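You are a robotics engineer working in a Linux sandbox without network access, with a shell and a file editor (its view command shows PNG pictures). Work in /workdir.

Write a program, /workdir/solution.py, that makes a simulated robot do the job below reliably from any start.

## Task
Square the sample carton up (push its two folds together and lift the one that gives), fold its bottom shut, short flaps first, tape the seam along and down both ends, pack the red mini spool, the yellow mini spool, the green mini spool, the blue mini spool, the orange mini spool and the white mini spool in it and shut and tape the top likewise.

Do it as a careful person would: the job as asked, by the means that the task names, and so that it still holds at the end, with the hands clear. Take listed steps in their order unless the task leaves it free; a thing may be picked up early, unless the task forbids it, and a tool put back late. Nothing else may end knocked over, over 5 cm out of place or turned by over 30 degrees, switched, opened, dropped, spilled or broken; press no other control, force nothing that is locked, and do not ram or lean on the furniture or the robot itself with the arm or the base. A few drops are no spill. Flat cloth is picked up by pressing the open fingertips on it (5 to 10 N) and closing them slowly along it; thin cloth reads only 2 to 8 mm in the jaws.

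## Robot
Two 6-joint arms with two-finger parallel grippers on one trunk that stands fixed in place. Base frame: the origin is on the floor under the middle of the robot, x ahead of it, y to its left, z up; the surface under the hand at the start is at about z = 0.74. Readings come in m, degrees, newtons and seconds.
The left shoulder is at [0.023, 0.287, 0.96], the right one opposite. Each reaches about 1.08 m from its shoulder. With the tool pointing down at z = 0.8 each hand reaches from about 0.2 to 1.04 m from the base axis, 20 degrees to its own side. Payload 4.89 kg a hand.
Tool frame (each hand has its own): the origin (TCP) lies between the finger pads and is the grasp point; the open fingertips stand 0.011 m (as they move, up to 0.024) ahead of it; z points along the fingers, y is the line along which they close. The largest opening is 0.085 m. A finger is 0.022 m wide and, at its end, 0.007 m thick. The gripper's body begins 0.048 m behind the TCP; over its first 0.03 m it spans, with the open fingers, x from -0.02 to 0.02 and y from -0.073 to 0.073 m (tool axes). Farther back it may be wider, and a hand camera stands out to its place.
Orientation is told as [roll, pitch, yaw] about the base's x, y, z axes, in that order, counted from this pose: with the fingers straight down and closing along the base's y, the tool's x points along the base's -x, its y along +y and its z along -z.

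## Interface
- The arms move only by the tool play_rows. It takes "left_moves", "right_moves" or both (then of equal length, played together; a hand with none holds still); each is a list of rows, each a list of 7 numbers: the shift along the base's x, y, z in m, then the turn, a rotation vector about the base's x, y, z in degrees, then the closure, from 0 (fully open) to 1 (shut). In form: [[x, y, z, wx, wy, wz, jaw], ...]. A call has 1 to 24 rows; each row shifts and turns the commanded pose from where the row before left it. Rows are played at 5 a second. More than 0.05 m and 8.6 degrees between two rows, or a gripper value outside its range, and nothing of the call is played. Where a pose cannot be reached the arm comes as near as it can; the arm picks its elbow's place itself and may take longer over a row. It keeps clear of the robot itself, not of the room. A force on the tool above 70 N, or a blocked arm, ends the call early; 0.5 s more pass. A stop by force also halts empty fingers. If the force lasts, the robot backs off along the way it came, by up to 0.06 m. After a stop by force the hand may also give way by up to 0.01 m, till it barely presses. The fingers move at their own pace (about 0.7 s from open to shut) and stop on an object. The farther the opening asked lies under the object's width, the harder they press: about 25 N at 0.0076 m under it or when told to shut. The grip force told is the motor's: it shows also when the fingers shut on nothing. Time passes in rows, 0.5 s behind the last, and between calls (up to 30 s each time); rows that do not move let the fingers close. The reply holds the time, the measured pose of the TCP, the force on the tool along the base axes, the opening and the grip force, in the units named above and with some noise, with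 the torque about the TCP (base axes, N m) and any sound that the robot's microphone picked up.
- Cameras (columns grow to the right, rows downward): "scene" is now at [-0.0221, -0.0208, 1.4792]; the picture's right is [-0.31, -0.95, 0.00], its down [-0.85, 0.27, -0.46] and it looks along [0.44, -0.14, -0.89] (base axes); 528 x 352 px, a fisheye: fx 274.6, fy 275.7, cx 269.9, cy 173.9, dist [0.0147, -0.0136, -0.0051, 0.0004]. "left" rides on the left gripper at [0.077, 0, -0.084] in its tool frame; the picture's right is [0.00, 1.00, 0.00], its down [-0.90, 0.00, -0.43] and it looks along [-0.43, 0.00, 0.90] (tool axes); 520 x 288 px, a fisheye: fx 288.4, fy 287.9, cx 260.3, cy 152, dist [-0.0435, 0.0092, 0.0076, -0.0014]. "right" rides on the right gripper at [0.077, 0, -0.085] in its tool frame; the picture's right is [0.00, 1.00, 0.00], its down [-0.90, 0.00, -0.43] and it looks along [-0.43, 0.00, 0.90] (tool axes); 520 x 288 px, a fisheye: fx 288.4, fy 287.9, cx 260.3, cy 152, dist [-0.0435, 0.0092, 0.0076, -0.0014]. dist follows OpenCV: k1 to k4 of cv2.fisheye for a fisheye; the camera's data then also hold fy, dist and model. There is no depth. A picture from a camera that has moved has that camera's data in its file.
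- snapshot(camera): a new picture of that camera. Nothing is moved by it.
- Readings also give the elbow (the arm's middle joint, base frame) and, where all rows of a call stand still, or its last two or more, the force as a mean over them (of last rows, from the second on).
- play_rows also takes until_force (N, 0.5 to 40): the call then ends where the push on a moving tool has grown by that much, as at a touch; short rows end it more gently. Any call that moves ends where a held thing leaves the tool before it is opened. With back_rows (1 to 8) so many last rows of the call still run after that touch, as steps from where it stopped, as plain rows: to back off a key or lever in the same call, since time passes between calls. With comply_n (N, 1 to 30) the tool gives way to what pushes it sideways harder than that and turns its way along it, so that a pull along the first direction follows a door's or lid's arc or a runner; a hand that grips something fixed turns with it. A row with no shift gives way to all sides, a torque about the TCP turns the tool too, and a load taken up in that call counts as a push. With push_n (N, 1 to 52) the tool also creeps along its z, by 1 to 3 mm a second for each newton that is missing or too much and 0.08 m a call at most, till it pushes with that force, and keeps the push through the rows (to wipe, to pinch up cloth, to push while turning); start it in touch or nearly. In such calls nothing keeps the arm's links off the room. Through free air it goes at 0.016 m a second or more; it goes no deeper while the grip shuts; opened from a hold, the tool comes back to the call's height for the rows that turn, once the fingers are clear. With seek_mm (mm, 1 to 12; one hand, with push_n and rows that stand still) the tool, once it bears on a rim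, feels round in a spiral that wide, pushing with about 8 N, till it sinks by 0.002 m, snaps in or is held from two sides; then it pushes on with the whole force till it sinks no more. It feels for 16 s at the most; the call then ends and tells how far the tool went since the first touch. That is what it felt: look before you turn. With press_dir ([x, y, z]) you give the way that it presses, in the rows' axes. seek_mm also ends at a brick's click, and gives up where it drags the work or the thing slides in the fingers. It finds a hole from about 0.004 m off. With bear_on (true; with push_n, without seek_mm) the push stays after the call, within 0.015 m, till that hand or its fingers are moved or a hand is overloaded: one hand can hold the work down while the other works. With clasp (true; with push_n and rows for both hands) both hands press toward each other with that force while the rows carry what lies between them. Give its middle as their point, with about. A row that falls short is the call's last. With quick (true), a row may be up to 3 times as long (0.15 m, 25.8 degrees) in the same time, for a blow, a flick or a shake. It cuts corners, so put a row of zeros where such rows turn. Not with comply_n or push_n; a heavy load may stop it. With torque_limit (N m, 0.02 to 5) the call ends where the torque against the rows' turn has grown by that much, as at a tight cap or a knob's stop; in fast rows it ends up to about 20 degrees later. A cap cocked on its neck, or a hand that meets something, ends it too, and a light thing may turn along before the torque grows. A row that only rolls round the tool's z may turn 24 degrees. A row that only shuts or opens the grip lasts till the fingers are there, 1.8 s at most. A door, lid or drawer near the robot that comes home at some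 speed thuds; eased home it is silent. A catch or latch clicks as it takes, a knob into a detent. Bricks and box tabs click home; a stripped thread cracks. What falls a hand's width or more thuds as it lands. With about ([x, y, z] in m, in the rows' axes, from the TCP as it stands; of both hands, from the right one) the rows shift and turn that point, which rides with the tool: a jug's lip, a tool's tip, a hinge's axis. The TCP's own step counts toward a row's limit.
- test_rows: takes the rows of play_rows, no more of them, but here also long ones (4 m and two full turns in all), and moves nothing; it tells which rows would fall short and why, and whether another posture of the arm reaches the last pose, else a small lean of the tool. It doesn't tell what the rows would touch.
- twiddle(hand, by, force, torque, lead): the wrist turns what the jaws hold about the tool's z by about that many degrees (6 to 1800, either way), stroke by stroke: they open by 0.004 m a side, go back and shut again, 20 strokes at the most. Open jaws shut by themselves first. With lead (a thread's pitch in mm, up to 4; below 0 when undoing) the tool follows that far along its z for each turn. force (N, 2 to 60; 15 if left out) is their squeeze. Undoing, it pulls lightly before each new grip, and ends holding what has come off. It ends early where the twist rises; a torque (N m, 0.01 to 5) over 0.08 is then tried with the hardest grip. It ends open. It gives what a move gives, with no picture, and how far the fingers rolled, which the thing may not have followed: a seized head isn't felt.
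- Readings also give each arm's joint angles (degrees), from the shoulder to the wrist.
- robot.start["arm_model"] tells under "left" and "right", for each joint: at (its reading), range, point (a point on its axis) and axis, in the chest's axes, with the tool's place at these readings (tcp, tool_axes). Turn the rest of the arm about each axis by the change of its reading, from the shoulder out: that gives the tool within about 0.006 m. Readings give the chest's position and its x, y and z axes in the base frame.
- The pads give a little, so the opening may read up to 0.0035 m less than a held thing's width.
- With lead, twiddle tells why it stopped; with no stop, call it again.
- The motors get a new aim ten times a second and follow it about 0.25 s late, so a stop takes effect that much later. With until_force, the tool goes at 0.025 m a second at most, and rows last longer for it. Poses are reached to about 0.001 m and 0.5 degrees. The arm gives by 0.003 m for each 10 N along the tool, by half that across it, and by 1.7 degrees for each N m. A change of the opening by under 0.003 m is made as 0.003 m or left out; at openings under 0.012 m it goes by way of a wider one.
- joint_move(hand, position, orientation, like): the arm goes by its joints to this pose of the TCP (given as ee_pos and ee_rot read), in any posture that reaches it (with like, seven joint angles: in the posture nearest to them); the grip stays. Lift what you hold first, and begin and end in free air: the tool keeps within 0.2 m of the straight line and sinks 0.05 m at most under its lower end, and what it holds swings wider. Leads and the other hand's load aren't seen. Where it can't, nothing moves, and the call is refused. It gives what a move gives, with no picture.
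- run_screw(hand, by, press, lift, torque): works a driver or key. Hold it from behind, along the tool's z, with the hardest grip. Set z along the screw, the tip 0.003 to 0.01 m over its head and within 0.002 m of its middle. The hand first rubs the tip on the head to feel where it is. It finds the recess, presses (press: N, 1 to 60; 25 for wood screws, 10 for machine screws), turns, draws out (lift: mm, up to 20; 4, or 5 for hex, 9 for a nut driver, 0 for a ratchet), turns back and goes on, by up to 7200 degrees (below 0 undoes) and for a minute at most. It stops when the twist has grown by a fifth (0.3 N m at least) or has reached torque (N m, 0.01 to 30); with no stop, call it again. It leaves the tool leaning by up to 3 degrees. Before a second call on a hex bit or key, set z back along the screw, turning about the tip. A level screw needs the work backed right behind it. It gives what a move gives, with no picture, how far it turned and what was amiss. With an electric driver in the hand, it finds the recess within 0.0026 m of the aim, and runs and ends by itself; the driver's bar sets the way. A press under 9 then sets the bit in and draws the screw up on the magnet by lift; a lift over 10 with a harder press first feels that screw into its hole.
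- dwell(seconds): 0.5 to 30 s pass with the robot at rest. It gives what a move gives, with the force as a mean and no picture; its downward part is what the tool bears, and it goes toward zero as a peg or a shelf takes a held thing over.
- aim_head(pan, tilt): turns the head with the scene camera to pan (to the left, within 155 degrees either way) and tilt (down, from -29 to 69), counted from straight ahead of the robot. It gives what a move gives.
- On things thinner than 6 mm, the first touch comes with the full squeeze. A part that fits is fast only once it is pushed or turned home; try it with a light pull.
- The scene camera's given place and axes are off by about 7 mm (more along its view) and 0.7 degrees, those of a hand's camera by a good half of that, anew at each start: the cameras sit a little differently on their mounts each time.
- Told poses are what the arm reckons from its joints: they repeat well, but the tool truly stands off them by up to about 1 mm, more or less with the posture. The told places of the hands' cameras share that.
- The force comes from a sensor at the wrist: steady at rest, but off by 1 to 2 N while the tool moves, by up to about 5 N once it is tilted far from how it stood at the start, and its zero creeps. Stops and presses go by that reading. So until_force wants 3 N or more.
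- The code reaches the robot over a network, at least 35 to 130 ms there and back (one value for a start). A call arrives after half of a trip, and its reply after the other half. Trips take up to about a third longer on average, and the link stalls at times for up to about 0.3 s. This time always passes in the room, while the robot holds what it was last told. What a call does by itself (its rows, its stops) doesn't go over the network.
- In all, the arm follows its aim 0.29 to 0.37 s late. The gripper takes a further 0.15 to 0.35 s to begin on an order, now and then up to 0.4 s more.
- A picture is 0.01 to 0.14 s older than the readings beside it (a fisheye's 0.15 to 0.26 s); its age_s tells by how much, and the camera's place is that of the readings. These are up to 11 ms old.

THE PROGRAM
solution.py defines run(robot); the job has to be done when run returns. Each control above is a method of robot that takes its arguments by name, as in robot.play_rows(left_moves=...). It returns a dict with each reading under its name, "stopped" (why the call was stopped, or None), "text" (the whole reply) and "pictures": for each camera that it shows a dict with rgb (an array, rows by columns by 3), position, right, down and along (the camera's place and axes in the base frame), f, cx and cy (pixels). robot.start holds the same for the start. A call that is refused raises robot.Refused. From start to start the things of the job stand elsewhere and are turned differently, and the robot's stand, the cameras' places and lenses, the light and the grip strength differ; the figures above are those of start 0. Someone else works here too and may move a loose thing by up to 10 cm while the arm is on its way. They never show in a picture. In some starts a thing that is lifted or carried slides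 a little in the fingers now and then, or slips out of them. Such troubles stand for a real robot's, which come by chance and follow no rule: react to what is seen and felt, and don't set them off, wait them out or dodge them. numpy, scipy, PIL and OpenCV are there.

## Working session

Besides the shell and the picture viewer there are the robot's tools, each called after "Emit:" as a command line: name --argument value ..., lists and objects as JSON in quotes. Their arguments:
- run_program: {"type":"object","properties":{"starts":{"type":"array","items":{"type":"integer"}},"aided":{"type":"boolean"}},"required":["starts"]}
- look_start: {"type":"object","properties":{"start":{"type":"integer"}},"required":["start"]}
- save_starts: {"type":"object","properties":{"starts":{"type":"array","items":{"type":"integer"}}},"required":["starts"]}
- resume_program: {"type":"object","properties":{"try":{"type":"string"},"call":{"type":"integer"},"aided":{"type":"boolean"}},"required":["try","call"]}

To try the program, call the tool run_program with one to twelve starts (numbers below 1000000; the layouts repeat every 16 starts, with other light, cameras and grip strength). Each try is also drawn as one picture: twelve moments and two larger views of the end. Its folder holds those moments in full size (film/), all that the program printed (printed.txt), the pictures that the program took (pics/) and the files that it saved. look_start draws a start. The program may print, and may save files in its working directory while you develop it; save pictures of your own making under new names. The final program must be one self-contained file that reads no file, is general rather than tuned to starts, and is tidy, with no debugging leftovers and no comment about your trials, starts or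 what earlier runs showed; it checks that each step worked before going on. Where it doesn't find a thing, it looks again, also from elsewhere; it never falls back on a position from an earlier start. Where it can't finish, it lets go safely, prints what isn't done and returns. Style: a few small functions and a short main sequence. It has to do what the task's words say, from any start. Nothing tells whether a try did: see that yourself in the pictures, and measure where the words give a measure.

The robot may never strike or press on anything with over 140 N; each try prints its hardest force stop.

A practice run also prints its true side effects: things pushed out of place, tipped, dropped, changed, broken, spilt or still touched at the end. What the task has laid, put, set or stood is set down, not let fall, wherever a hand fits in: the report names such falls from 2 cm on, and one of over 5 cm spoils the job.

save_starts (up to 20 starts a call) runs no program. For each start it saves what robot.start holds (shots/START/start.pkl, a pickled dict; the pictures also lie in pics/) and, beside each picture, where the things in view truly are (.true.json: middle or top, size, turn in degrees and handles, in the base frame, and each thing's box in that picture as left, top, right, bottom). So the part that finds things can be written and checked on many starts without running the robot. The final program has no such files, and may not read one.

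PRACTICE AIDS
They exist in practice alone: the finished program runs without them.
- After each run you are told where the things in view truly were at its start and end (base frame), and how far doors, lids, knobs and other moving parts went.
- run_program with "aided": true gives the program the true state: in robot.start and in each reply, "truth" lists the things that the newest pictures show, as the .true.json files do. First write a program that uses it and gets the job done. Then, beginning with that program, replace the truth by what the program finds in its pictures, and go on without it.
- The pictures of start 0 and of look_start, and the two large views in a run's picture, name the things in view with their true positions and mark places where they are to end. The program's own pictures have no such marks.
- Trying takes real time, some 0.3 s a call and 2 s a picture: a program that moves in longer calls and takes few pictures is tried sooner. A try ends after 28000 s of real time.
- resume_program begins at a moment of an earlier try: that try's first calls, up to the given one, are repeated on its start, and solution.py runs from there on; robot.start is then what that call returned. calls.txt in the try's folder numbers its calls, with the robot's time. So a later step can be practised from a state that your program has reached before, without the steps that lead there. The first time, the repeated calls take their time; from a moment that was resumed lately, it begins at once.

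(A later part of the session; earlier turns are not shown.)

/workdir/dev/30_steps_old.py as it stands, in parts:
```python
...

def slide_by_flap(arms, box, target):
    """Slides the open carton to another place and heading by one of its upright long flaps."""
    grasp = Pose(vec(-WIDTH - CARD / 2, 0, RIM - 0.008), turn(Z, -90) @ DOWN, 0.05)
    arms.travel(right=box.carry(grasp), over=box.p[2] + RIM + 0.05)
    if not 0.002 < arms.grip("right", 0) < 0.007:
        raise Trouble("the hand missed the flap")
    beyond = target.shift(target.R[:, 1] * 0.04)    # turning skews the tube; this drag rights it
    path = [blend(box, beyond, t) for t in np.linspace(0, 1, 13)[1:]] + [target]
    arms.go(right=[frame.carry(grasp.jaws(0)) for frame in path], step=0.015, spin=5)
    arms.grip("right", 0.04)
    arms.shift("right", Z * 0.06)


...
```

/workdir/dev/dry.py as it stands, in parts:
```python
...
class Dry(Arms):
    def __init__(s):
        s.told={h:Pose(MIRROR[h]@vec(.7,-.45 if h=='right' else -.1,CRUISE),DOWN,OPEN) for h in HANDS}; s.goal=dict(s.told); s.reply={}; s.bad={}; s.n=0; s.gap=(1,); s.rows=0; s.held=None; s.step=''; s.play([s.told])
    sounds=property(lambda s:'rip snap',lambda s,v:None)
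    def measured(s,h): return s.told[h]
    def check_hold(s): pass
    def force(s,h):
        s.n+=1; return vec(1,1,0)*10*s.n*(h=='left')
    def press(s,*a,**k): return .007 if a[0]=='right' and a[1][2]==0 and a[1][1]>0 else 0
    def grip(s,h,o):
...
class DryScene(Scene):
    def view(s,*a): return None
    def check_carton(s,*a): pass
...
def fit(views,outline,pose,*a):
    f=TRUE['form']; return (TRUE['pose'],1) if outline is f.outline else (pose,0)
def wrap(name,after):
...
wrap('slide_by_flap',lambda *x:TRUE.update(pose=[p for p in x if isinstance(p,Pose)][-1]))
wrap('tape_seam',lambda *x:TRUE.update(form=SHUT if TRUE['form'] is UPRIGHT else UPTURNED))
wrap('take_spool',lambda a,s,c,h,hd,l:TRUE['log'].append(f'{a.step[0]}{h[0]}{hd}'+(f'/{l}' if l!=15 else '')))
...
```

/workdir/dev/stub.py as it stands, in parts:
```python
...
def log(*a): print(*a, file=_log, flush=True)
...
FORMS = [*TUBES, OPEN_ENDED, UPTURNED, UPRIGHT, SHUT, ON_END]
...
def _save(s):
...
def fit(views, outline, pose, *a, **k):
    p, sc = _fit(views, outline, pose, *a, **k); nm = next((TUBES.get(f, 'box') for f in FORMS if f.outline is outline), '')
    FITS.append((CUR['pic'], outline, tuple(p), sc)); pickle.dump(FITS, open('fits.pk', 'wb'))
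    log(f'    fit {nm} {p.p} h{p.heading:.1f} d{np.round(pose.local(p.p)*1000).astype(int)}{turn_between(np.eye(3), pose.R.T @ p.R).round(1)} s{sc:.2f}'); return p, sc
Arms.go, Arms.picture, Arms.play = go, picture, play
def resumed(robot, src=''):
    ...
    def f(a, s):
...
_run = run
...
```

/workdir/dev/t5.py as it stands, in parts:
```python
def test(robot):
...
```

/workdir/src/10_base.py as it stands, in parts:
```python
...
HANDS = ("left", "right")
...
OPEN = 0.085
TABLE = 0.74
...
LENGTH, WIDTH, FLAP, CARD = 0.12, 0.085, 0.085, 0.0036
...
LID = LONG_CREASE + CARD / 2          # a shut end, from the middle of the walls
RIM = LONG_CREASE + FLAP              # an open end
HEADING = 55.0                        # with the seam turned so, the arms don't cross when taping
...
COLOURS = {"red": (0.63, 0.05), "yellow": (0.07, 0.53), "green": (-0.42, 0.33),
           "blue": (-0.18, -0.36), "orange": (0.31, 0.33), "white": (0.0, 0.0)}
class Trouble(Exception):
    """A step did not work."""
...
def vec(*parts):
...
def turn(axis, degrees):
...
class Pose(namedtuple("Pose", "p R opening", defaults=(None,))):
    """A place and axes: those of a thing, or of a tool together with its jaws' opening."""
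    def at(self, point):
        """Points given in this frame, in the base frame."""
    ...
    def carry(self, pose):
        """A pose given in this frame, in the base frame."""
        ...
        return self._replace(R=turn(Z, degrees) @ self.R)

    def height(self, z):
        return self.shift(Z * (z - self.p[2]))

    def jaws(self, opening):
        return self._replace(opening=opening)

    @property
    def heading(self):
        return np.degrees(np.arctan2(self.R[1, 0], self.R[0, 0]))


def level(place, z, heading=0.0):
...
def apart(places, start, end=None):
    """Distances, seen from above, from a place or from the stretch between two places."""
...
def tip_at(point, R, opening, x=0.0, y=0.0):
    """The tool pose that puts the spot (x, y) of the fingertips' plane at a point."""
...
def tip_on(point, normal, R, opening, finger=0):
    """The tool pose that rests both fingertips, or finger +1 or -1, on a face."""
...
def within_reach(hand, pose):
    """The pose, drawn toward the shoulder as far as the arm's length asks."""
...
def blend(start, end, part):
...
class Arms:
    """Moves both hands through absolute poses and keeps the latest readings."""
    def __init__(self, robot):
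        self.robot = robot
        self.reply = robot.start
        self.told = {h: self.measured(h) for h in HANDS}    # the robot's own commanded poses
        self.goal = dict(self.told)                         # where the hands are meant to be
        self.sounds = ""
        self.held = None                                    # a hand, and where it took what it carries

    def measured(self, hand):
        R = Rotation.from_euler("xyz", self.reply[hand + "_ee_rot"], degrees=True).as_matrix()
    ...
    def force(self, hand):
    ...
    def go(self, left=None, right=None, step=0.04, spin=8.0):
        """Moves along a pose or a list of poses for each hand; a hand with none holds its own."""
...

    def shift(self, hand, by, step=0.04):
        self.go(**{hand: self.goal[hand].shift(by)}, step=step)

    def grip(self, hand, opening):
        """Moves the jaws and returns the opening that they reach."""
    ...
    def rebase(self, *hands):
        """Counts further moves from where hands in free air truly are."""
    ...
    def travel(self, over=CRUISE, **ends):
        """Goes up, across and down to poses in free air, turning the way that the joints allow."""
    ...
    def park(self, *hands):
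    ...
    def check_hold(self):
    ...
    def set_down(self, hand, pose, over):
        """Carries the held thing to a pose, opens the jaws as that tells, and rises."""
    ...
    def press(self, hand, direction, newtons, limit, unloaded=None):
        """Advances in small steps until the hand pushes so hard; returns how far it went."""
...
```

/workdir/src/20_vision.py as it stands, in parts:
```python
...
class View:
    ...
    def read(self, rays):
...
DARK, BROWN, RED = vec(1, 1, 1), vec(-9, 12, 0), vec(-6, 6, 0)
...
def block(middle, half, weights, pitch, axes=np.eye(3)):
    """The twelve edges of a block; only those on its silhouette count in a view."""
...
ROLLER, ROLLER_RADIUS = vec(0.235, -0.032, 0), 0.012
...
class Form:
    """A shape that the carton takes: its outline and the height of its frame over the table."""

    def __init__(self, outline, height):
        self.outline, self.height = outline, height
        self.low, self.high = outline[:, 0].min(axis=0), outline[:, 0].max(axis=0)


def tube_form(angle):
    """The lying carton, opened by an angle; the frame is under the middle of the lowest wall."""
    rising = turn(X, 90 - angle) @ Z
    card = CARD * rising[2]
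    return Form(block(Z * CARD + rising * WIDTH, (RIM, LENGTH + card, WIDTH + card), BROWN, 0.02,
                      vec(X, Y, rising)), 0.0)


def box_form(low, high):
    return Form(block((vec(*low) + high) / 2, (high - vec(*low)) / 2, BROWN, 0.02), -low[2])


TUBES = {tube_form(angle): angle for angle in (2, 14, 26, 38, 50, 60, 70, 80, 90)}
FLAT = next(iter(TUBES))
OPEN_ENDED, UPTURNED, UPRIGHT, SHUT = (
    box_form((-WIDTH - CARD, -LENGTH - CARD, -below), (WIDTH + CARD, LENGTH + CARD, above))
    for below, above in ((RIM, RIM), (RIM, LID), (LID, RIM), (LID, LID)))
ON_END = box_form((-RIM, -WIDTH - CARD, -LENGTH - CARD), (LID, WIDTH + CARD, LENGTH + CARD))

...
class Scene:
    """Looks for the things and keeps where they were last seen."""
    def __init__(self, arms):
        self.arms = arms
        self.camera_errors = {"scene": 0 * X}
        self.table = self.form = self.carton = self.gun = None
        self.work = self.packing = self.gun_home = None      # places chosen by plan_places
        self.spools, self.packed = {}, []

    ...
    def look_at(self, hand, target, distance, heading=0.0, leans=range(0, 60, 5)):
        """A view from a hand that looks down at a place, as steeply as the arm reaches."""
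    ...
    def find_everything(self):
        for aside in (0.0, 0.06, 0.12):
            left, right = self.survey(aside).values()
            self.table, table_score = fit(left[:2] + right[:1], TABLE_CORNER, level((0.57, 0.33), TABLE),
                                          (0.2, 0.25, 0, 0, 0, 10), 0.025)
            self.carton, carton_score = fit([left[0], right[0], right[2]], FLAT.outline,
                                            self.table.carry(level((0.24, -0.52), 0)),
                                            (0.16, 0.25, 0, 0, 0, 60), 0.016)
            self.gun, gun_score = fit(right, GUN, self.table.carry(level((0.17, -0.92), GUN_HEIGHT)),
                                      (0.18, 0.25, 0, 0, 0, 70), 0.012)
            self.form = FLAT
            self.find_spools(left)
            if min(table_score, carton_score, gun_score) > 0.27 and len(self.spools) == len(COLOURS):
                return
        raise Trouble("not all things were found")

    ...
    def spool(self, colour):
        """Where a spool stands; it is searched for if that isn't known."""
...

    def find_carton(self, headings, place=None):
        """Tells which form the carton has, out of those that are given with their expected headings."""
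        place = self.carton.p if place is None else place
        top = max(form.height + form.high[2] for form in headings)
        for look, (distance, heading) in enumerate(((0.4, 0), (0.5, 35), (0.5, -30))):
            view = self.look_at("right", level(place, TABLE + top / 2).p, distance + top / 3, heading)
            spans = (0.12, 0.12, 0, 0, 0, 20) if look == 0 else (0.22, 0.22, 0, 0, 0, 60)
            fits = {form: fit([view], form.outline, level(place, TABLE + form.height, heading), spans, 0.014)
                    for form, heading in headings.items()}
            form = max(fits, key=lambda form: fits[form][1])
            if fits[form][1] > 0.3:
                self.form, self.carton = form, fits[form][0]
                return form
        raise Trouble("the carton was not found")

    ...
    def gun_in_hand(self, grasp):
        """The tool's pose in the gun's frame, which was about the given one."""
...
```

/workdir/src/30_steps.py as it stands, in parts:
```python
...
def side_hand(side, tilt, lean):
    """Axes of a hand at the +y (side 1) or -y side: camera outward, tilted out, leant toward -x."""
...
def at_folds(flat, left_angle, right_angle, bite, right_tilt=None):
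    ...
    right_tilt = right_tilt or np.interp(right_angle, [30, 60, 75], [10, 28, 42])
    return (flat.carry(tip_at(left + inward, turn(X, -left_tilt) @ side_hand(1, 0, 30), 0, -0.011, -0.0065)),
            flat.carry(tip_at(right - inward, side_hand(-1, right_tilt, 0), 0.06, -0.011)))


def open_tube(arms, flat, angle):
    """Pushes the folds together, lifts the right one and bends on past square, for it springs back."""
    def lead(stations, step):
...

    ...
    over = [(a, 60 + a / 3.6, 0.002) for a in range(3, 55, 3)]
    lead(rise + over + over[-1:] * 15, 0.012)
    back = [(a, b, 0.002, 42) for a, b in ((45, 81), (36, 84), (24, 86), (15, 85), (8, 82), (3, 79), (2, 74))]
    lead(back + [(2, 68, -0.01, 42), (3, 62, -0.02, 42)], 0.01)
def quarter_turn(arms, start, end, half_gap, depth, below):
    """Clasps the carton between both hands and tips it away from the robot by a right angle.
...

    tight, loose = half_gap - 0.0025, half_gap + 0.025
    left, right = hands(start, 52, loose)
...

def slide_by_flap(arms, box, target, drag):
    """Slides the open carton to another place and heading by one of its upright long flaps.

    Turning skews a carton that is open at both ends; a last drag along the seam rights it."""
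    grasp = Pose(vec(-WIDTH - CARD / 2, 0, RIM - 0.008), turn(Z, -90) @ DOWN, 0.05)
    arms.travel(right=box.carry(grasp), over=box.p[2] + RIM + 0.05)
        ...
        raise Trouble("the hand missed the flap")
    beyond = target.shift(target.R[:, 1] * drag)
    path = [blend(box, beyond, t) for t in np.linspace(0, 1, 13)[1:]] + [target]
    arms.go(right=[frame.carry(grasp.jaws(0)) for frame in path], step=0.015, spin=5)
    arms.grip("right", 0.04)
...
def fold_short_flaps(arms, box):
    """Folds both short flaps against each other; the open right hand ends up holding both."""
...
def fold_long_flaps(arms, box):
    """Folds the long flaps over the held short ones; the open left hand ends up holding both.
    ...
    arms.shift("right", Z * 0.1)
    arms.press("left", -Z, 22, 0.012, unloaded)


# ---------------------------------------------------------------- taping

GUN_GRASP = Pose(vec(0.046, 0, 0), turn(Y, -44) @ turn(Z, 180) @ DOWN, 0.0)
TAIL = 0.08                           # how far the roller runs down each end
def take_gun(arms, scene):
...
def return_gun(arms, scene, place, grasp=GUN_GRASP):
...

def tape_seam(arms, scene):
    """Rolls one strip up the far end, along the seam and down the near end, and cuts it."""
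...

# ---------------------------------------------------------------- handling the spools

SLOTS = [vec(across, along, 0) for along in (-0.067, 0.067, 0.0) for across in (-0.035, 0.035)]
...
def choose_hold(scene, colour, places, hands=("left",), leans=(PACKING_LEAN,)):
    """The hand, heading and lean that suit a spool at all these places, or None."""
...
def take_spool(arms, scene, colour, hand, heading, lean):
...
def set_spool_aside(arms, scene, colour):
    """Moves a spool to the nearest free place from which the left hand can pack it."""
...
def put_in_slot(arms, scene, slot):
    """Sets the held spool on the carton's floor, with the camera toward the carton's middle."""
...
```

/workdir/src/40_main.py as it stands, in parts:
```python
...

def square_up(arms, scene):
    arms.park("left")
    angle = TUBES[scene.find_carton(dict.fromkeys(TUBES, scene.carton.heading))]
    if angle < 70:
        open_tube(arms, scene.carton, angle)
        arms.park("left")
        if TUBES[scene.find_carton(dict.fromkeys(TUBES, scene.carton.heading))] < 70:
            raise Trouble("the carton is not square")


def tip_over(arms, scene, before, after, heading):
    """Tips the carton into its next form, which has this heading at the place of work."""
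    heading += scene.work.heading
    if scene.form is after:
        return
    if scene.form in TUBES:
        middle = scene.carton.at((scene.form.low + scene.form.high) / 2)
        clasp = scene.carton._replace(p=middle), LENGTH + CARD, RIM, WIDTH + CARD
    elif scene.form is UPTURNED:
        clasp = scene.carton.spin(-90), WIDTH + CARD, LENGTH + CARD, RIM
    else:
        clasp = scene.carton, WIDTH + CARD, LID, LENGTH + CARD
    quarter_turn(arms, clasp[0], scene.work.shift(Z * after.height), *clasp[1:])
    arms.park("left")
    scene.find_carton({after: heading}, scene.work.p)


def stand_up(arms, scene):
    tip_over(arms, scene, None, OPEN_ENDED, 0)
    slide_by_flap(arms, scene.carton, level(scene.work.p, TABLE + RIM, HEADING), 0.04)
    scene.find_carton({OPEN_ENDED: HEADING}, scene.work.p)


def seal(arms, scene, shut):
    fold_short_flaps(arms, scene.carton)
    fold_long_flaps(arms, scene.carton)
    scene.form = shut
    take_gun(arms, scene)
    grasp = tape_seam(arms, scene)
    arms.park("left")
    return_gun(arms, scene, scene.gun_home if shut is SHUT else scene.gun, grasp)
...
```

```bash
cd /workdir && cp -r src /tmp/src_041 && python3 - <<'E'
import re
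def sub(f,a,b):
    s=open(f).read(); assert s.count(a)==1,(f,a,s.count(a)); open(f,'w').write(s.replace(a,b))
B,V,S='src/10_base.py','src/20_vision.py','src/30_steps.py'
sub(B,'''        self.held = None                                    # a hand, and where it took what it carries
''','''        self.held = None                                    # a hand, and where it took what it carries
        self.on_lid = False                                 # only the left hand keeps the flaps shut
''')
sub(B,'''    def shift(self, hand, by, step=0.04):''','''    def wait(self, seconds):
        self.reply = self.robot.dwell(seconds=seconds)

    def shift(self, hand, by, step=0.04):''')
# forms
sub(V,'''    """A shape that the carton takes: its outline and the height of its frame over the table."""

    def __init__(self, outline, height):
        self.outline, self.height = outline, height
        self.low, self.high = outline[:, 0].min(axis=0), outline[:, 0].max(axis=0)
''','''    """A shape that the carton takes: the height of its frame over the table, and its outlines."""

    def __init__(self, height, *outlines):
        self.height, self.outlines = height, outlines
        self.low, self.high = outlines[0][:, 0].min(axis=0), outlines[0][:, 0].max(axis=0)
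''')
sub(V,'''    return Form(block(Z * CARD + rising * WIDTH, (RIM, LENGTH + card, WIDTH + card), BROWN, 0.02,
                      vec(X, Y, rising)), 0.0)


def box_form(low, high):
    return Form(block((vec(*low) + high) / 2, (high - vec(*low)) / 2, BROWN, 0.02), -low[2])


TUBES = {tube_form(angle): angle for angle in (2, 14, 26, 38, 50, 60, 70, 80, 90)}
FLAT = next(iter(TUBES))
OPEN_ENDED, UPTURNED, UPRIGHT, SHUT = (
    box_form((-WIDTH - CARD, -LENGTH - CARD, -below), (WIDTH + CARD, LENGTH + CARD, above))
    for below, above in ((RIM, RIM), (RIM, LID), (LID, RIM), (LID, LID)))
''','''    return Form(0.0, block(Z * CARD + rising * WIDTH, (RIM, LENGTH + card, WIDTH + card), BROWN, 0.02,
                           vec(X, Y, rising)))


def box_form(low, high, skews=(0,)):
    middle, half = (vec(*low) + high) / 2, (high - vec(*low)) / 2
    return Form(-low[2], *[block(middle, half, BROWN, 0.02, vec(turn(Z, skew) @ X, Y, Z)) for skew in skews])


TUBES = {tube_form(angle): angle for angle in (2, 14, 26, 38, 50, 60, 69, 77, 84, 90, 96)}
FLAT = next(iter(TUBES))
OPEN_ENDED, UPTURNED, UPRIGHT, SHUT = (
    box_form((-WIDTH - CARD, -LENGTH - CARD, -below), (WIDTH + CARD, LENGTH + CARD, above), skews)
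    for below, above, *skews in ((RIM, RIM, 0, -8, -4, 4, 8), (RIM, LID, 0), (LID, RIM, 0), (LID, LID, 0)))
''')
sub(V,'FLAT.outline,','FLAT.outlines[0],')
sub(V,'''        self.work = self.packing = self.gun_home = None      # places chosen by plan_places
''','''        self.work = self.packing = self.gun_home = None      # places chosen by look_round
        self.expected = []                                   # what may have become of the carton since
''')
s=open(V).read(); a=s.index('    def find_carton'); b=s.index('    @property\n    def clear_height')
s=s[:a]+'''    def expect(self, form, place):
        self.expected.append((form, place.height(TABLE + form.height)))

    def find_carton(self):
        """Tells which of its last seen and its expected forms the carton has, and where it is."""
        forms = TUBES if self.form in TUBES else [self.form]
        guesses = [(form, self.carton) for form in forms] + self.expected
        likely, place = guesses[-1]
        top = max(form.height + form.high[2] for form, _ in guesses)
        heading, lean = (place.heading, 25) if likely in TUBES else (0, 0)
        if self.arms.on_lid:
            heading, lean, guesses = 90, 15, guesses[-1:]
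        else:
            self.arms.park("left")
        for distance, aside, span, spin in ((0.4, 0, 0.12, 20), (0.5, -35, 0.22, 60), (0.5, 25, 0.22, 60)):
            view = self.look_at("right", place.height(TABLE + top / 2).p, distance + top / 3,
                                heading + aside, range(lean, 60, 5))
            pose, score, form = max(((*fit([view], outline, pose, (span, span, 0, 0, 0, spin), 0.014), form)
                                     for form, pose in guesses for outline in form.outlines),
                                    key=lambda found: found[1])
            if score > 0.3:
                self.form, self.carton, self.expected = form, pose, []
                return form
        raise Trouble("the carton was not found")

    def check_tape(self):
        """Looks from both ends whether the seam and the end walls are yellower than the card beside."""
        for hand, end, heading in (("right", -1, 90), ("left", 1, -20)):
            view = self.look_at(hand, self.carton.at((0, end * 0.08, 0.03)), 0.33, heading, range(35, 60, 5))
            seam = vec(*[(0, end * along, LID) for along in np.arange(0, 0.115, 0.014)])
            wall = vec(*[(0, end * (LENGTH + CARD), LID - down) for down in (0.018, 0.028, 0.038)])
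            for spots in (seam, wall):
                colours = vec(*[view.colours(self.carton.at(spots + X * across))
                                for across in (-0.01, 0.01, -0.045, 0.045)])
                change = colours[:2].mean(axis=0) - colours[2:].mean(axis=0)
                log('    tape', hand, (change @ (1, 0, -1)).round(2), change[:, 0].round(2))
                if np.any((change @ (1, 0, -1) < 0.08) & (change[:, 0] < 0.1)):     # or brighter, in a glare
                    log("  !! the tape does not cover the seam and both ends")
            self.arms.park(hand)

'''+s[b:]
open(V,'w').write(s)
# steps
sub(S,'''    return (flat.carry(tip_at(left + inward, turn(X, -left_tilt) @ side_hand(1, 0, 30), 0, -0.011, -0.0065)),
''','''    R = turn(X, -left_tilt) @ side_hand(1, 0, 30)
    return (flat.carry(tip_at(left + inward + R[:, 2] * 0.0045, R, 0, -0.011, -0.0065)),
''')
sub(S,'''    lead(rise + over + over[-1:] * 15, 0.012)
''','''    lead(rise + over, 0.012)
    arms.wait(30)                     # the creases set while they are held
''')
sub(S,'half_gap - 0.0025, half_gap + 0.025','half_gap - 0.0025, half_gap + 0.03')
sub(S,'''def slide_by_flap(arms, box, target, drag):
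    """Slides the open carton to another place and heading by one of its upright long flaps.

    Turning skews a carton that is open at both ends; a last drag along the seam rights it."""
''','''def slide_by_flap(arms, box, target):
    """Slides the open carton to another place and heading by one of its upright long flaps."""
''')
sub(S,'''    beyond = target.shift(target.R[:, 1] * drag)
    path = [blend(box, beyond, t) for t in np.linspace(0, 1, 13)[1:]] + [target]
''','''    path = [blend(box, target, t) for t in np.linspace(0, 1, 13)[1:]]
''')
sub(S,'''    arms.press("left", -Z, 22, 0.012, unloaded)

''','''    arms.press("left", -Z, 22, 0.012, unloaded)
    arms.on_lid = True

''')
s=open(S).read(); a=s.index('def tape_seam'); b=s.index('# ---------------------------------------------------------------- handling the spools')
s=s[:a]+'''def steady_carton(arms, box):
    """The left hand holds the carton down beside the seam."""
    aside = box.carry(tip_on(vec(0.06, 0.01, LID), Z, turn(Z, -65) @ side_hand(1, 45, 0), 0.04))
    arms.on_lid = False
    arms.travel(left=aside.shift(Z * 0.025), over=aside.p[2] + 0.025)
    unloaded = arms.force("left")
    arms.go(left=aside.shift(Z * -0.011), step=0.006)
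    arms.press("left", -Z, 22, 0.02, unloaded)


def tape_seam(arms, scene):
    """Rolls one strip up the far end, along the seam and down the near end, and cuts it."""
    def roller(along, up, slope):
        """The tool pose with the roller's axis there and the handle at this slope."""
        R = turn(X, slope) @ np.column_stack([-Y, Z, -X])
        return box.carry(Pose(vec(0, along, up) - R @ ROLLER, R).carry(grasp))

    def lay(*stations, step):
        arms.sounds = ""
        arms.go(right=[roller(*station) for station in stations], step=step)
        if "rip" not in arms.sounds:
            raise Trouble("no tape came off the roll")

    box, grasp = scene.carton, GUN_GRASP
    along = box.R[:, 1]
    end, top = LENGTH + CARD + ROLLER_RADIUS, LID + ROLLER_RADIUS
    if not arms.on_lid:
        steady_carton(arms, box)
    arms.travel(right=roller(-end - 0.04, LID - TAIL + 0.03, 100), over=box.p[2] + 0.29)
    arms.rebase("right")
    grasp, unloaded = scene.gun_in_hand(grasp), arms.force("right")
    arms.go(right=roller(-end - 0.009, LID - TAIL, 100), step=0.01)
    wall = -end - 0.009 + arms.press("right", along, 3.5, 0.03, unloaded) + 0.002
    lay((wall, LID, 100), (wall + 0.002, top - 0.006, 97), (wall + 0.014, top - 0.003, 92), step=0.004)
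    lay((-0.07, top - 0.004, 82), step=0.006)
    grasp = scene.gun_in_hand(grasp)
    if arms.on_lid:
        steady_carton(arms, box)
    lay((0.03, top - 0.004, 68), (end - 0.016, top - 0.005, 47), step=0.008)
    grasp = scene.gun_in_hand(grasp)
    arms.go(right=[roller(end - 0.006, top - 0.005, 40), roller(end - 0.003, LID - 0.008, 32)], step=0.005)
    wall = end - 0.003 - arms.press("right", -along, 3.5, 0.018, unloaded) - 0.002
    lay((wall, LID - TAIL, 32), step=0.005)
    arms.go(right=[roller(end + 0.02, LID - TAIL + 0.02, 40), roller(end + 0.07, top + 0.04, 65)])
    if "snap" not in arms.sounds.split("rip")[-1]:
        raise Trouble("the tape was not cut")
    arms.shift("left", Z * 0.06)
    return grasp


'''+s[b:]
open(S,'w').write(s)
M='src/40_main.py'
s=open(M).read(); a=s.index('def square_up')
s=s[:a]+'''def square_up(arms, scene):
    def angle():
        return TUBES.get(scene.find_carton(), 90)

    if angle() < 70:
        open_tube(arms, scene.carton, TUBES[scene.form])
        if angle() < 70:
            raise Trouble("the carton is not square")


def tip_over(arms, scene, form, heading=0):
    """Tips the carton into its next form, which has this heading at the place of work."""
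    if scene.form in TUBES:
        middle = scene.carton.at((scene.form.low + scene.form.high) / 2)
        clasp = scene.carton._replace(p=middle), LENGTH + CARD, RIM, WIDTH + CARD
    elif scene.form is UPTURNED:
        clasp = scene.carton.spin(-90), WIDTH + CARD, LENGTH + CARD, RIM
    else:
        clasp = scene.carton, WIDTH + CARD, LID, LENGTH + CARD
    scene.expect(form, scene.work.spin(heading))
    quarter_turn(arms, clasp[0], scene.work.shift(Z * form.height), *clasp[1:])
    if scene.find_carton() is not form:
        raise Trouble("the carton did not turn over")


def bring_to(arms, scene, place):
    """Gets the open carton to a place, with its seam turned as folding and taping need it."""
    def there():
        return apart(scene.carton.p, place.p) < 0.03 and abs(scene.carton.heading - HEADING) < 6

    if not there():
        target = level(place.p, scene.carton.p[2], HEADING)
        scene.expect(scene.form, target)
        slide_by_flap(arms, scene.carton, target)
        scene.find_carton()
        if not there():
            raise Trouble("the carton did not follow the hand")


def stand_up(arms, scene):
    square_up(arms, scene)
    if scene.form in TUBES:
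        tip_over(arms, scene, OPEN_ENDED)


def fold_shut(arms, scene):
    shut, place = (UPTURNED, scene.work) if scene.find_carton() is OPEN_ENDED else (SHUT, scene.packing)
    bring_to(arms, scene, place)
    fold_short_flaps(arms, scene.carton)
    fold_long_flaps(arms, scene.carton)
    scene.form = shut


def tape(arms, scene):
    shut = scene.find_carton()
    take_gun(arms, scene)
    grasp = tape_seam(arms, scene)
    arms.park("left")
    return_gun(arms, scene, scene.gun_home if shut is SHUT else scene.gun, grasp)
    scene.find_carton()
    scene.check_tape()


def turn_upright(arms, scene):
    if scene.find_carton() is UPTURNED:
        tip_over(arms, scene, ON_END)
    if scene.form is ON_END:
        tip_over(arms, scene, UPRIGHT, 90)


def pack(arms, scene, colour):
    scene.find_carton()
    bring_to(arms, scene, scene.packing)
    if not choose_hold(scene, colour, [scene.spool(colour)]):
        set_spool_aside(arms, scene, colour)
    take_spool(arms, scene, colour, *choose_hold(scene, colour, [scene.spool(colour)]))
    put_in_slot(arms, scene, SLOTS[len(scene.packed)])
    scene.packed.append(colour)


STEPS = {"find the things": look_round, "make room": make_room,
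         "square the carton up": square_up, "stand it bottom up": stand_up,
         "fold the bottom shut": fold_shut, "tape the bottom": tape, "turn it upright": turn_upright,
         **{f"pack the {colour} spool": partial(pack, colour=colour) for colour in COLOURS},
         "fold the top shut": fold_shut, "tape the top": tape}


def let_go(arms, scene):
    """Draws the hands back, except one that keeps the flaps shut, and puts back what is carried."""
    carrier, taken_at = arms.held or (None, None)
    free = [hand for hand in HANDS[arms.on_lid:] if hand != carrier]
    for hand in free:
        arms.rebase(hand)
        arms.grip(hand, np.clip(arms.measured(hand).opening + 0.008, 0.03, OPEN))
        back = arms.goal[hand].shift(arms.goal[hand].R[:, 2] * -0.05)
        arms.go(**{hand: within_reach(hand, back)}, step=0.015)
    arms.park(*free)
    if carrier:
        arms.check_hold()
        arms.set_down(carrier, taken_at, scene.clear_height + 0.18)


def attempt(step, arms, scene, tries):
    """Whether a step worked within so many tries."""
    for _ in range(tries):
        try:
            step(arms, scene)
            return True
        except (Trouble, arms.robot.Refused) as trouble:
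            print("Trouble:", trouble)
            if step is not let_go:
                attempt(let_go, arms, scene, 2)
    return False


def run(robot):
    arms = Arms(robot)
    scene = Scene(arms)
    to_do = list(STEPS)
    while to_do and attempt(STEPS[to_do[0]], arms, scene, 4):
        to_do.pop(0)
    if to_do:
        arms.on_lid = False
        attempt(let_go, arms, scene, 2)
        print("Not done:", "; ".join(to_do))
'''
open(M,'w').write(s)
sub('dev/stub.py',"for f in FORMS if f.outline is outline), '')","for f in FORMS if f.outlines[0] is outline), '')")
sub('dev/stub.py',"Arms.go, Arms.picture, Arms.play = go, picture, play","_wait = Arms.wait\ndef wait(s, t): _wait(s, t); _save(s)\nArms.go, Arms.picture, Arms.play, Arms.wait = go, picture, play, wait")
sub('dev/dry.py',"if outline is f.outline else","if outline is f.outlines[0] else")
sub('dev/dry.py',"s.held=None;","s.held=None; s.on_lid=False;")
sub('dev/dry.py',"    def check_hold(s): pass","    def check_hold(s): pass\n    def wait(s,t): s.rows+=5*t")
sub('dev/dry.py',"    def view(s,*a): return None","    def view(s,*a): return type('V',(),{'colours':lambda s,p:p*np.nan})()")
sub('dev/dry.py',"wrap('tape_seam',","log=lambda *a:0\nwrap('fold_long_flaps',")
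sub('dev/dry.py',"def press(s,*a,**k): return .007 if a[0]=='right' and a[1][2]==0 and a[1][1]>0 else 0","def press(s,*a,**k): return .013 if a[0]=='right' and a[1][2]==0 and a[1][1]>0 else 0")
open('dev/t6.py','w').write('def test(robot): _run(robot)\n')
E
head -c 900 dev/data.py; time python3 dev/dry.py
```

```text
import glob,pickle,numpy as np,re,sys
sys.path.insert(0,'/workdir/dev')
exec(''.join(open(f).read() for f in sorted(glob.glob('/workdir/src/*.py'))))
from multi import sheet
np.set_printoptions(precision=4,suppress=True,linewidth=200)
DIRS={int(d.split('start')[1]):d for d in sorted(glob.glob('/workdir/runs/039_*')+glob.glob('/workdir/runs/040_*'))}
def load(s,n): return [pickle.load(open(f,'rb')) for f in sorted(glob.glob(f'{DIRS[s]}/{n}.pkl'))]
def layout(s):
    import json
    T={};S=[]
    for t in [json.load(open(f))['things'] for f in glob.glob(f'/workdir/shots/{s%16}/pics/*.true.json')]+[d['truth'] for d in load(s,'[LRSGC]*')]:
        for x in t:
            T[x['name']]=x
            if x['name']=='mini spool' and all(np.linalg.norm(vec(*x['centre'])-q)>.02 for q in S): S.append(vec(*x['centre']))
    M={'':(0,0),' back wall':(0,-.17),' left wall':(0,.035),' back bottom flap':(0 789 ml-30 ml0 ml0 ml-50 mr-140/-45 G G pl0 pl-10 pl0/25 pl0 pl0 pl0 pl0 G {'ton up/lead1:l': [30, 85, 14, 130, 94, -69]} 
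1 726 ml-50 ml10 G G pl0 pl0 pl0 pl0 pl0 pl0 G {} 
2 741 ml10 ml-30 G G pl0 pl-40 pl0 pl0 pl0 pl0 G {'tom up/quarter_turn.tr:l:trolley': (0.007, 'w1'), 'tom up/quarter_turn13:l:trolley': (0.01, 'w1')} 
3 710 ml0 ml40 G pl0 pl0 pl0 pl0 pl0 pl0 G {} 
4 702 ml0 G pl0 pl0 pl0 pl0 pl0 pl0 G {} 
5 734 ml0 ml-30 G G pl0 pl0 pl-20 pl0 pl0 pl0 G {} 
6 707 ml0 ml0 G pl0 pl0 pl0 pl0 pl0 pl0 G {'tom up/quarter_turn.tr:l:trolley': (0.01, 'w1'), 'tom up/quarter_turn13:l:trolley': (0.014, 'w1')} 
7 741 mr-140/-45 ml-30 G pl0 pl0 pl20 pl-30/25 pl0 pl-10 pl0 G {} 
8 689 G pl0 pl0 pl-20 pl0 pl-10 pl0 G {} 
9 711 ml-30 ml-30 G pl-30 pl0 pl0 pl0 pl-30 pl0 G {} 
10 711 ml-10 ml0 G pl0 pl0 pl0 pl0 pl0 pl0 G {} 
11 758 ml0 ml-40 ml0 ml0 G G pl0 pl-30 pl0 pl0 pl0 pl0 G {'tom up/quarter_turn.tr:l:trolley': (0.007, 'w1'), 'tom up/quarter_turn13:l:trolley': (0.011, 'w1')} 
12 758 ml0 ml30 ml0 G G pl0 pl0 pl0 pl0 pl0 pl0 G {'tom up/quarter_turn.tr:l:trolley': (0.007, 'w1'), 'tom up/quarter_turn13:l:trolley': (0.011, 'w1')} 
13 731 ml0 G G pl30 pl0 pl0 pl0 pl0 pl0 G {} 
14 722 ml-50 ml-60 G pl0 pl0 pl0 pl0 pl0 pl10/25 pl0 G {} 
15 731 ml0 ml0 G G pl0 pl0 pl0 pl0 pl0 pl0 G {'tom up/quarter_turn.tr:l:trolley': (0.008, 'w1'), 'tom up/quarter_turn13:l:trolley': (0.012, 'w1')} 
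real	0m52.156s
user	0m52.096s
sys	0m0.098s
```

```bash
cd /workdir && sed -i 's/half_gap + 0.03$/half_gap + 0.025/' src/30_steps.py && grep -n "tight, loose =" src/30_steps.py && dev/build t6
```

```text
54:    tight, loose = half_gap - 0.0025, half_gap + 0.025
```

Emit:
run_program --starts '[32,34,35,37,39,8]' --aided true

```text
start 32: the program ran to its end; ended at 925 s after 353 calls; force stops 0; side effects: none; picture: runs/042_start32/film.png
truly, at the start (base frame, m): sample carton middle [0.863, -0.312, 0.742], turned -100.0 degrees; mini spool middle [0.769, -0.093, 0.759], turned -125.0 degrees; sample carton inside top [0.819, -0.303, 0.828], turned -100.0 degrees; mini spool middle [0.676, 0.071, 0.759], turned 151.0 degrees; mini spool middle [1.0, 0.088, 0.759], turned -178.0 degrees; mini spool middle [0.793, 0.063, 0.759], turned 104.0 degrees; mini spool middle [0.881, -0.009, 0.759], turned 104.0 degrees; mini spool middle [1.02, -0.011, 0.759], turned 110.0 degrees; sample carton back bottom flap middle [0.74, -0.462, 0.752], turned to 0.0 degrees (shut 90.0, open 0.0); sample carton front bottom flap middle [0.771, -0.295, 0.742], turned to 0.0 degrees (shut 90.0, open 0.0); sample carton right bottom flap middle [0.738, -0.497, 0.745], turned to -0.0 degrees (shut 90.0, open 0.0); sample carton left bottom flap middle [0.781, -0.261, 0.749], turned to 0.0 degrees (shut 90.0, open 0.0)
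truly, at the end (base frame, m): sample carton middle [0.692, -0.185, 0.792], turned 146.0 degrees; sample carton front top flap middle [0.716, -0.149, 0.843], turned to 90.3 degrees (shut 90.0, open 0.0)
truly, parts that move: sample carton back bottom flap turns from 90 (shut) to 0 (open) degrees: 0 at the start, 0 to 90.3 on the way, 90 at the end; sample carton front bottom flap turns from 90 (shut) to 0 (open) degrees: 0 at the start, -1.5 to 90.3 on the way, 90 at the end; sample carton right bottom flap turns from 90 (shut) to 0 (open) degrees: -0 at the start, -0 to 90.2 on the way, 89.7 at the end; sample carton left bottom flap turns from 90 (shut) to 0 (open) degrees: 0 at the start, 0 to 90.3 on the way, 89.7 at the end; sample carton back wall turns from 90 (shut) to 0 (open) degrees: 178 at the start, 48.4 to 178 on the way, 88.7 at the end; sample carton back top flap turns from 90 (shut) to 0 (open) degrees: 0 at the start, 0 to 90.3 on the way, 90.3 at the end; sample carton left wall turns from 90 (shut) to 0 (open) degrees: 2 at the start, 2 to 131.6 on the way, 91.3 at the end; sample carton left top flap turns from 90 (shut) to 0 (open) degrees: 0 at the start, 0 to 90.3 on the way, 90 at the end

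start 34: the program ran to its end; ended at 1082 s after 412 calls; force stops 0; side effects: none; picture: runs/042_start34/film.png
truly, at the start (base frame, m): mini spool middle [0.749, 0.171, 0.759], turned 51.0 degrees; sample carton inside top [0.812, -0.169, 0.828], turned -121.0 degrees; mini spool middle [0.658, 0.078, 0.759], turned -39.0 degrees; mini spool middle [0.808, 0.039, 0.759], turned 98.0 degrees; mini spool middle [0.652, -0.129, 0.759], turned 18.0 degrees; mini spool middle [0.868, 0.192, 0.759], turned -71.0 degrees; mini spool middle [0.902, 0.069, 0.759], turned 91.0 degrees; sample carton back bottom flap middle [0.682, -0.29, 0.752], turned to 0.0 degrees (shut 90.0, open 0.0); sample carton right bottom flap middle [0.667, -0.322, 0.745], turned to -0.0 degrees (shut 90.0, open 0.0); sample carton front bottom flap middle [0.769, -0.144, 0.742], turned to 0.0 degrees (shut 90.0, open 0.0); sample carton back wall middle [0.763, -0.338, 0.752], turned to 178.0 degrees (shut 90.0, open 0.0); sample carton left bottom flap middle [0.791, -0.116, 0.749], turned to 0.0 degrees (shut 90.0, open 0.0); sample carton left wall middle [0.868, -0.162, 0.749], turned to 2.0 degrees (shut 90.0, open 0.0)
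truly, at the end (base frame, m): sample carton middle [0.624, -0.222, 0.792], turned 145.0 degrees; mini spool middle [0.755, -0.164, 0.766], turned 14.0 degrees; mini spool middle [0.598, -0.144, 0.766], turned -69.0 degrees; mini spool middle [0.64, -0.084, 0.766], turned -171.0 degrees; mini spool middle [0.696, -0.123, 0.762], turned 119.0 degrees; sample carton front top flap middle [0.643, -0.194, 0.869], turned to 52.7 degrees (shut 90.0, open 0.0); sample carton left top flap middle [0.741, -0.197, 0.84], turned to 88.7 degrees (shut 90.0, open 0.0); sample carton right top flap middle [0.61, -0.108, 0.84], turned to 88.7 degrees (shut 90.0, open 0.0); sample carton back top flap middle [0.708, -0.111, 0.869], turned to 52.7 degrees (shut 90.0, open 0.0)
truly, parts that move: sample carton back bottom flap turns from 90 (shut) to 0 (open) degrees: 0 at the start, 0 to 90.3 on the way, 90 at the end; sample carton right bottom flap turns from 90 (shut) to 0 (open) degrees: -0 at the start, -0 to 90.2 on the way, 89.7 at the end; sample carton front bottom flap turns from 90 (shut) to 0 (open) degrees: 0 at the start, -1.4 to 90.3 on the way, 90 at the end; sample carton back wall turns from 90 (shut) to 0 (open) degrees: 178 at the start, 48 to 178 on the way, 88.5 at the end; sample carton left bottom flap turns from 90 (shut) to 0 (open) degrees: 0 at the start, 0 to 90.6 on the way, 89.7 at the end; sample carton left wall turns from 90 (shut) to 0 (open) degrees: 2 at the start, 2 to 132 on the way, 91.5 at the end; sample carton right wall turns from 90 (shut) to 0 (open) degrees: 2 at the start, 2 to 92.1 on the way, 91.5 at the end; sample carton right top flap turns from 90 (shut) to 0 (open) degrees: -0 at the start, -0 to 91.3 on the way, 88.7 at the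 end
Trouble: the left hand lost what it carried
Trouble: the left hand lost what it carried
Trouble: the left hand lost what it carried
Trouble: the gun does not sit well in the hand
Trouble: the right hand lost what it carried
Trouble: the gun was not found
Trouble: the gun was not found
Trouble: the gun was not found
Not done: tape the top

start 35: the program ran to its end; ended at 1095 s after 414 calls; force stops 0; side effects: none; picture: runs/042_start35/film.png
truly, at the start (base frame, m): sample carton middle [0.661, -0.163, 0.742], turned -89.0 degrees; mini spool middle [0.559, 0.085, 0.759], turned 96.0 degrees; sample carton inside top [0.616, -0.163, 0.828], turned -89.0 degrees; mini spool middle [0.566, 0.24, 0.759], turned -167.0 degrees; mini spool middle [0.657, 0.06, 0.759], turned -83.0 degrees; mini spool middle [0.761, 0.228, 0.759], turned -79.0 degrees; mini spool middle [0.791, -0.001, 0.759], turned 161.0 degrees; mini spool middle [0.884, 0.065, 0.759], turned 129.0 degrees; sample carton left wall middle [0.66, -0.127, 0.749], turned to 2.0 degrees (shut 90.0, open 0.0); sample carton back wall middle [0.664, -0.332, 0.752], turned to 178.0 degrees (shut 90.0, open 0.0); sample carton front top flap middle [0.755, -0.161, 0.742], turned to 0.0 degrees (shut 90.0, open 0.0); sample carton left top flap middle [0.75, -0.126, 0.749], turned to 0.0 degrees (shut 90.0, open 0.0); sample carton back top flap middle [0.758, -0.331, 0.752], turned to 0.0 degrees (shut 90.0, open 0.0); sample carton front bottom flap middle [0.567, -0.164, 0.742], turned to 0.0 degrees (shut 90.0, open 0.0); sample carton left bottom flap middle [0.57, -0.129, 0.749], turned to 0.0 degrees (shut 90.0, open 0.0); sample carton back bottom flap middle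 [0.57, -0.334, 0.752], turned to 0.0 degrees (shut 90.0, open 0.0)
truly, at the end (base frame, m): sample carton middle [0.634, -0.271, 0.792], turned 151.0 degrees; sample carton front top flap middle [0.655, -0.233, 0.843], turned to 90.2 degrees (shut 90.0, open 0.0); red tape gun middle [0.675, -0.582, 0.769], turned 17.0 degrees; sample carton right top flap middle [0.608, -0.159, 0.839], turned to 90.0 degrees (shut 90.0, open 0.0); sample carton back top flap middle [0.7, -0.159, 0.843], turned to 90.3 degrees (shut 90.0, open 0.0); sample carton right wall middle [0.571, -0.137, 0.792], turned to 91.3 degrees (shut 90.0, open 0.0)
truly, parts that move: sample carton left wall turns from 90 (shut) to 0 (open) degrees: 2 at the start, 2 to 131.6 on the way, 91.3 at the end; sample carton back wall turns from 90 (shut) to 0 (open) degrees: 178 at the start, 48.4 to 178 on the way, 88.7 at the end; sample carton front top flap turns from 90 (shut) to 0 (open) degrees: 0 at the start, -0.1 to 90.3 on the way, 90.2 at the end; sample carton left top flap turns from 90 (shut) to 0 (open) degrees: 0 at the start, 0 to 90.5 on the way, 90 at the end; sample carton back top flap turns from 90 (shut) to 0 (open) degrees: 0 at the start, 0 to 90.3 on the way, 90.3 at the end; sample carton front bottom flap turns from 90 (shut) to 0 (open) degrees: 0 at the start, -1 to 90.3 on the way, 90 at the end; sample carton left bottom flap turns from 90 (shut) to 0 (open) degrees: 0 at the start, 0 to 91.3 on the way, 89.7 at the end; sample carton back bottom flap turns from 90 (shut) to 0 (open) degrees: 0 at the start, 0 to 90.3 on the way, 90 at the end
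Trouble: the right hand found nothing to press on
Trouble: the left hand lost what it carried
Trouble: no tape came off the roll

start 37: the program ran to its end; ended at 880 s after 334 calls; force stops 0; side effects: none; picture: runs/042_start37/film.png
truly, at the start (base frame, m): sample carton middle [0.706, -0.094, 0.742], turned -122.0 degrees; mini spool middle [0.668, 0.34, 0.759], turned 159.0 degrees; sample carton inside top [0.668, -0.071, 0.828], turned -122.0 degrees; mini spool middle [0.62, 0.213, 0.759], turned 60.0 degrees; mini spool middle [0.535, 0.026, 0.759], turned 92.0 degrees; mini spool middle [0.573, 0.12, 0.759], turned 180.0 degrees; mini spool middle [0.76, 0.13, 0.759], turned -64.0 degrees; mini spool middle [0.756, 0.321, 0.759], turned 179.0 degrees; sample carton back wall middle [0.617, -0.239, 0.752], turned to 178.0 degrees (shut 90.0, open 0.0); sample carton back bottom flap middle [0.537, -0.19, 0.752], turned to 0.0 degrees (shut 90.0, open 0.0); sample carton right bottom flap middle [0.522, -0.222, 0.745], turned to -0.0 degrees (shut 90.0, open 0.0); sample carton back top flap middle [0.697, -0.288, 0.752], turned to 0.0 degrees (shut 90.0, open 0.0); sample carton front bottom flap middle [0.626, -0.045, 0.742], turned to 0.0 degrees (shut 90.0, open 0.0); sample carton left wall middle [0.725, -0.065, 0.749], turned to 2.0 degrees (shut 90.0, open 0.0); sample carton left bottom flap middle [0.648, -0.017, 0.749], turned to 0.0 degrees (shut 90.0, open 0.0); sample carton front top flap middle [0.786, -0.144, 0.742], turned to 0.0 degrees (shut 90.0, open 0.0)
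truly, at the end (base frame, m): sample carton middle [0.611, -0.228, 0.792], turned 146.0 degrees; sample carton front top flap middle [0.636, -0.192, 0.843], turned to 90.3 degrees (shut 90.0, open 0.0); red tape gun middle [0.686, -0.511, 0.769], turned 11.0 degrees; sample carton right top flap middle [0.596, -0.114, 0.839], turned to 90.0 degrees (shut 90.0, open 0.0); sample carton back top flap middle [0.688, -0.122, 0.843], turned to 90.3 degrees (shut 90.0, open 0.0)
truly, parts that move: sample carton back wall turns from 90 (shut) to 0 (open) degrees: 178 at the start, 47.8 to 178 on the way, 88.5 at the end; sample carton back bottom flap turns from 90 (shut) to 0 (open) degrees: 0 at the start, 0 to 90.3 on the way, 90 at the end; sample carton right bottom flap turns from 90 (shut) to 0 (open) degrees: -0 at the start, -0 to 92 on the way, 89.7 at the end; sample carton back top flap turns from 90 (shut) to 0 (open) degrees: 0 at the start, 0 to 90.3 on the way, 90.3 at the end; sample carton front bottom flap turns from 90 (shut) to 0 (open) degrees: 0 at the start, -1.5 to 90.3 on the way, 90 at the end; sample carton left wall turns from 90 (shut) to 0 (open) degrees: 2 at the start, 2 to 132.2 on the way, 91.5 at the end; sample carton left bottom flap turns from 90 (shut) to 0 (open) degrees: 0 at the start, 0 to 91.9 on the way, 89.7 at the end; sample carton front top flap turns from 90 (shut) to 0 (open) degrees: 0 at the start, -0.5 to 90.3 on the way, 90.3 at the end
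Trouble: the blue spool is not where it was

start 39: the program ran to its end; ended at 970 s after 362 calls; force stops 0; side effects: none; picture: runs/042_start39/film.png
truly, at the start (base frame, m): sample carton middle [0.825, -0.165, 0.742], turned -90.0 degrees; mini spool middle [0.931, 0.107, 0.759], turned -167.0 degrees; sample carton inside top [0.78, -0.165, 0.828], turned -90.0 degrees; mini spool middle [0.693, 0.148, 0.759], turned -39.0 degrees; mini spool middle [1.014, 0.006, 0.759], turned -145.0 degrees; mini spool middle [1.018, 0.143, 0.759], turned -116.0 degrees; mini spool middle [0.883, 0.016, 0.759], turned 12.0 degrees; mini spool middle [0.826, 0.098, 0.759], turned 131.0 degrees; sample carton back bottom flap middle [0.731, -0.335, 0.752], turned to 0.0 degrees (shut 90.0, open 0.0); sample carton right bottom flap middle [0.735, -0.37, 0.745], turned to -0.0 degrees (shut 90.0, open 0.0); sample carton front bottom flap middle [0.731, -0.165, 0.742], turned to 0.0 degrees (shut 90.0, open 0.0); sample carton left bottom flap middle [0.735, -0.13, 0.749], turned to 0.0 degrees (shut 90.0, open 0.0); sample carton back wall middle [0.825, -0.335, 0.752], turned to 178.0 degrees (shut 90.0, open 0.0); sample carton left wall middle [0.825, -0.13, 0.749], turned to 2.0 degrees (shut 90.0, open 0.0); sample carton back top flap middle [0.919, -0.335, 0.752], turned to 0.0 degrees (shut 90.0, open 0.0); sample carton front top flap middle [0.919, -0.165, 0.742], turned to 0.0 degrees (shut 90.0, open 0.0)
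truly, at the end (base frame, m): sample carton middle [0.658, -0.177, 0.792], turned 145.0 degrees; mini spool middle [0.726, -0.08, 0.762], turned 145.0 degrees; sample carton front top flap middle [0.678, -0.149, 0.869], turned to 52.5 degrees (shut 90.0, open 0.0)
truly, parts that move: sample carton back bottom flap turns from 90 (shut) to 0 (open) degrees: 0 at the start, 0 to 90.3 on the way, 90 at the end; sample carton right bottom flap turns from 90 (shut) to 0 (open) degrees: -0 at the start, -0 to 90.5 on the way, 89.7 at the end; sample carton front bottom flap turns from 90 (shut) to 0 (open) degrees: 0 at the start, 0 to 90.3 on the way, 90 at the end; sample carton left bottom flap turns from 90 (shut) to 0 (open) degrees: 0 at the start, 0 to 90.9 on the way, 89.7 at the end; sample carton back wall turns from 90 (shut) to 0 (open) degrees: 178 at the start, 47.9 to 178 on the way, 88.8 at the end; sample carton left wall turns from 90 (shut) to 0 (open) degrees: 2 at the start, 2 to 132.1 on the way, 91.2 at the end; sample carton back top flap turns from 90 (shut) to 0 (open) degrees: 0 at the start, 0 to 90.3 on the way, 54.3 at the end; sample carton front top flap turns from 90 (shut) to 0 (open) degrees: 0 at the start, -0.5 to 90.3 on the way, 52.5 at the end
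Trouble: the green spool is not where it was
Trouble: the left hand lost what it carried
Trouble: the gun does not sit well in the hand
Trouble: the right hand lost what it carried
Trouble: the gun was not found
Trouble: the gun was not found
Trouble: the gun was not found
Not done: tape the top

start 8: the program ran to its end; ended at 893 s after 311 calls; force stops 0; side effects: none; picture: runs/042_start8/film.png
truly, at the start (base frame, m): sample carton middle [0.725, -0.215, 0.742], turned -90.0 degrees; mini spool middle [0.602, 0.102, 0.759], turned 5.0 degrees; sample carton inside top [0.68, -0.215, 0.828], turned -90.0 degrees; mini spool middle [0.677, 0.169, 0.759], turned 82.0 degrees; mini spool middle [0.834, 0.042, 0.759], turned -109.0 degrees; mini spool middle [0.819, 0.137, 0.759], turned 52.0 degrees; mini spool middle [0.919, -0.021, 0.759], turned -143.0 degrees; mini spool middle [0.903, 0.124, 0.759], turned -7.0 degrees; sample carton left bottom flap middle [0.635, -0.18, 0.749], turned to 0.0 degrees (shut 90.0, open 0.0); sample carton front bottom flap middle [0.631, -0.215, 0.742], turned to 0.0 degrees (shut 90.0, open 0.0); sample carton left wall middle [0.725, -0.18, 0.749], turned to 2.0 degrees (shut 90.0, open 0.0); sample carton back bottom flap middle [0.631, -0.385, 0.752], turned to 0.0 degrees (shut 90.0, open 0.0); sample carton back wall middle [0.725, -0.385, 0.752], turned to 178.0 degrees (shut 90.0, open 0.0); sample carton left top flap middle [0.815, -0.18, 0.749], turned to 0.0 degrees (shut 90.0, open 0.0); sample carton front top flap middle [0.819, -0.215, 0.742], turned to 0.0 degrees (shut 90.0, open 0.0); sample carton back top flap middle [0.819, -0.385, 0.752], turned to 0.0 degrees (shut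 90.0, open 0.0)
truly, at the end (base frame, m): sample carton middle [0.609, -0.265, 0.792], turned 145.0 degrees; sample carton front top flap middle [0.634, -0.23, 0.843], turned to 90.2 degrees (shut 90.0, open 0.0); sample carton right top flap middle [0.595, -0.151, 0.839], turned to 90.0 degrees (shut 90.0, open 0.0); sample carton back top flap middle [0.687, -0.16, 0.843], turned to 90.3 degrees (shut 90.0, open 0.0); sample carton right wall middle [0.561, -0.125, 0.792], turned to 91.5 degrees (shut 90.0, open 0.0); red tape gun middle [0.738, -0.639, 0.769], turned 5.0 degrees
truly, parts that move: sample carton left bottom flap turns from 90 (shut) to 0 (open) degrees: 0 at the start, 0 to 91.4 on the way, 89.7 at the end; sample carton front bottom flap turns from 90 (shut) to 0 (open) degrees: 0 at the start, -1.5 to 90.3 on the way, 90 at the end; sample carton left wall turns from 90 (shut) to 0 (open) degrees: 2 at the start, 2 to 131.8 on the way, 91.5 at the end; sample carton back bottom flap turns from 90 (shut) to 0 (open) degrees: 0 at the start, -0.4 to 90.3 on the way, 90 at the end; sample carton back wall turns from 90 (shut) to 0 (open) degrees: 178 at the start, 48.2 to 178 on the way, 88.5 at the end; sample carton left top flap turns from 90 (shut) to 0 (open) degrees: 0 at the start, 0 to 90.3 on the way, 90 at the end; sample carton front top flap turns from 90 (shut) to 0 (open) degrees: 0 at the start, -0.9 to 90.3 on the way, 90.2 at the end; sample carton back top flap turns from 90 (shut) to 0 (open) degrees: 0 at the start, -0.3 to 90.3 on the way, 90.3 at the end
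Trouble: no tape came off the roll
```

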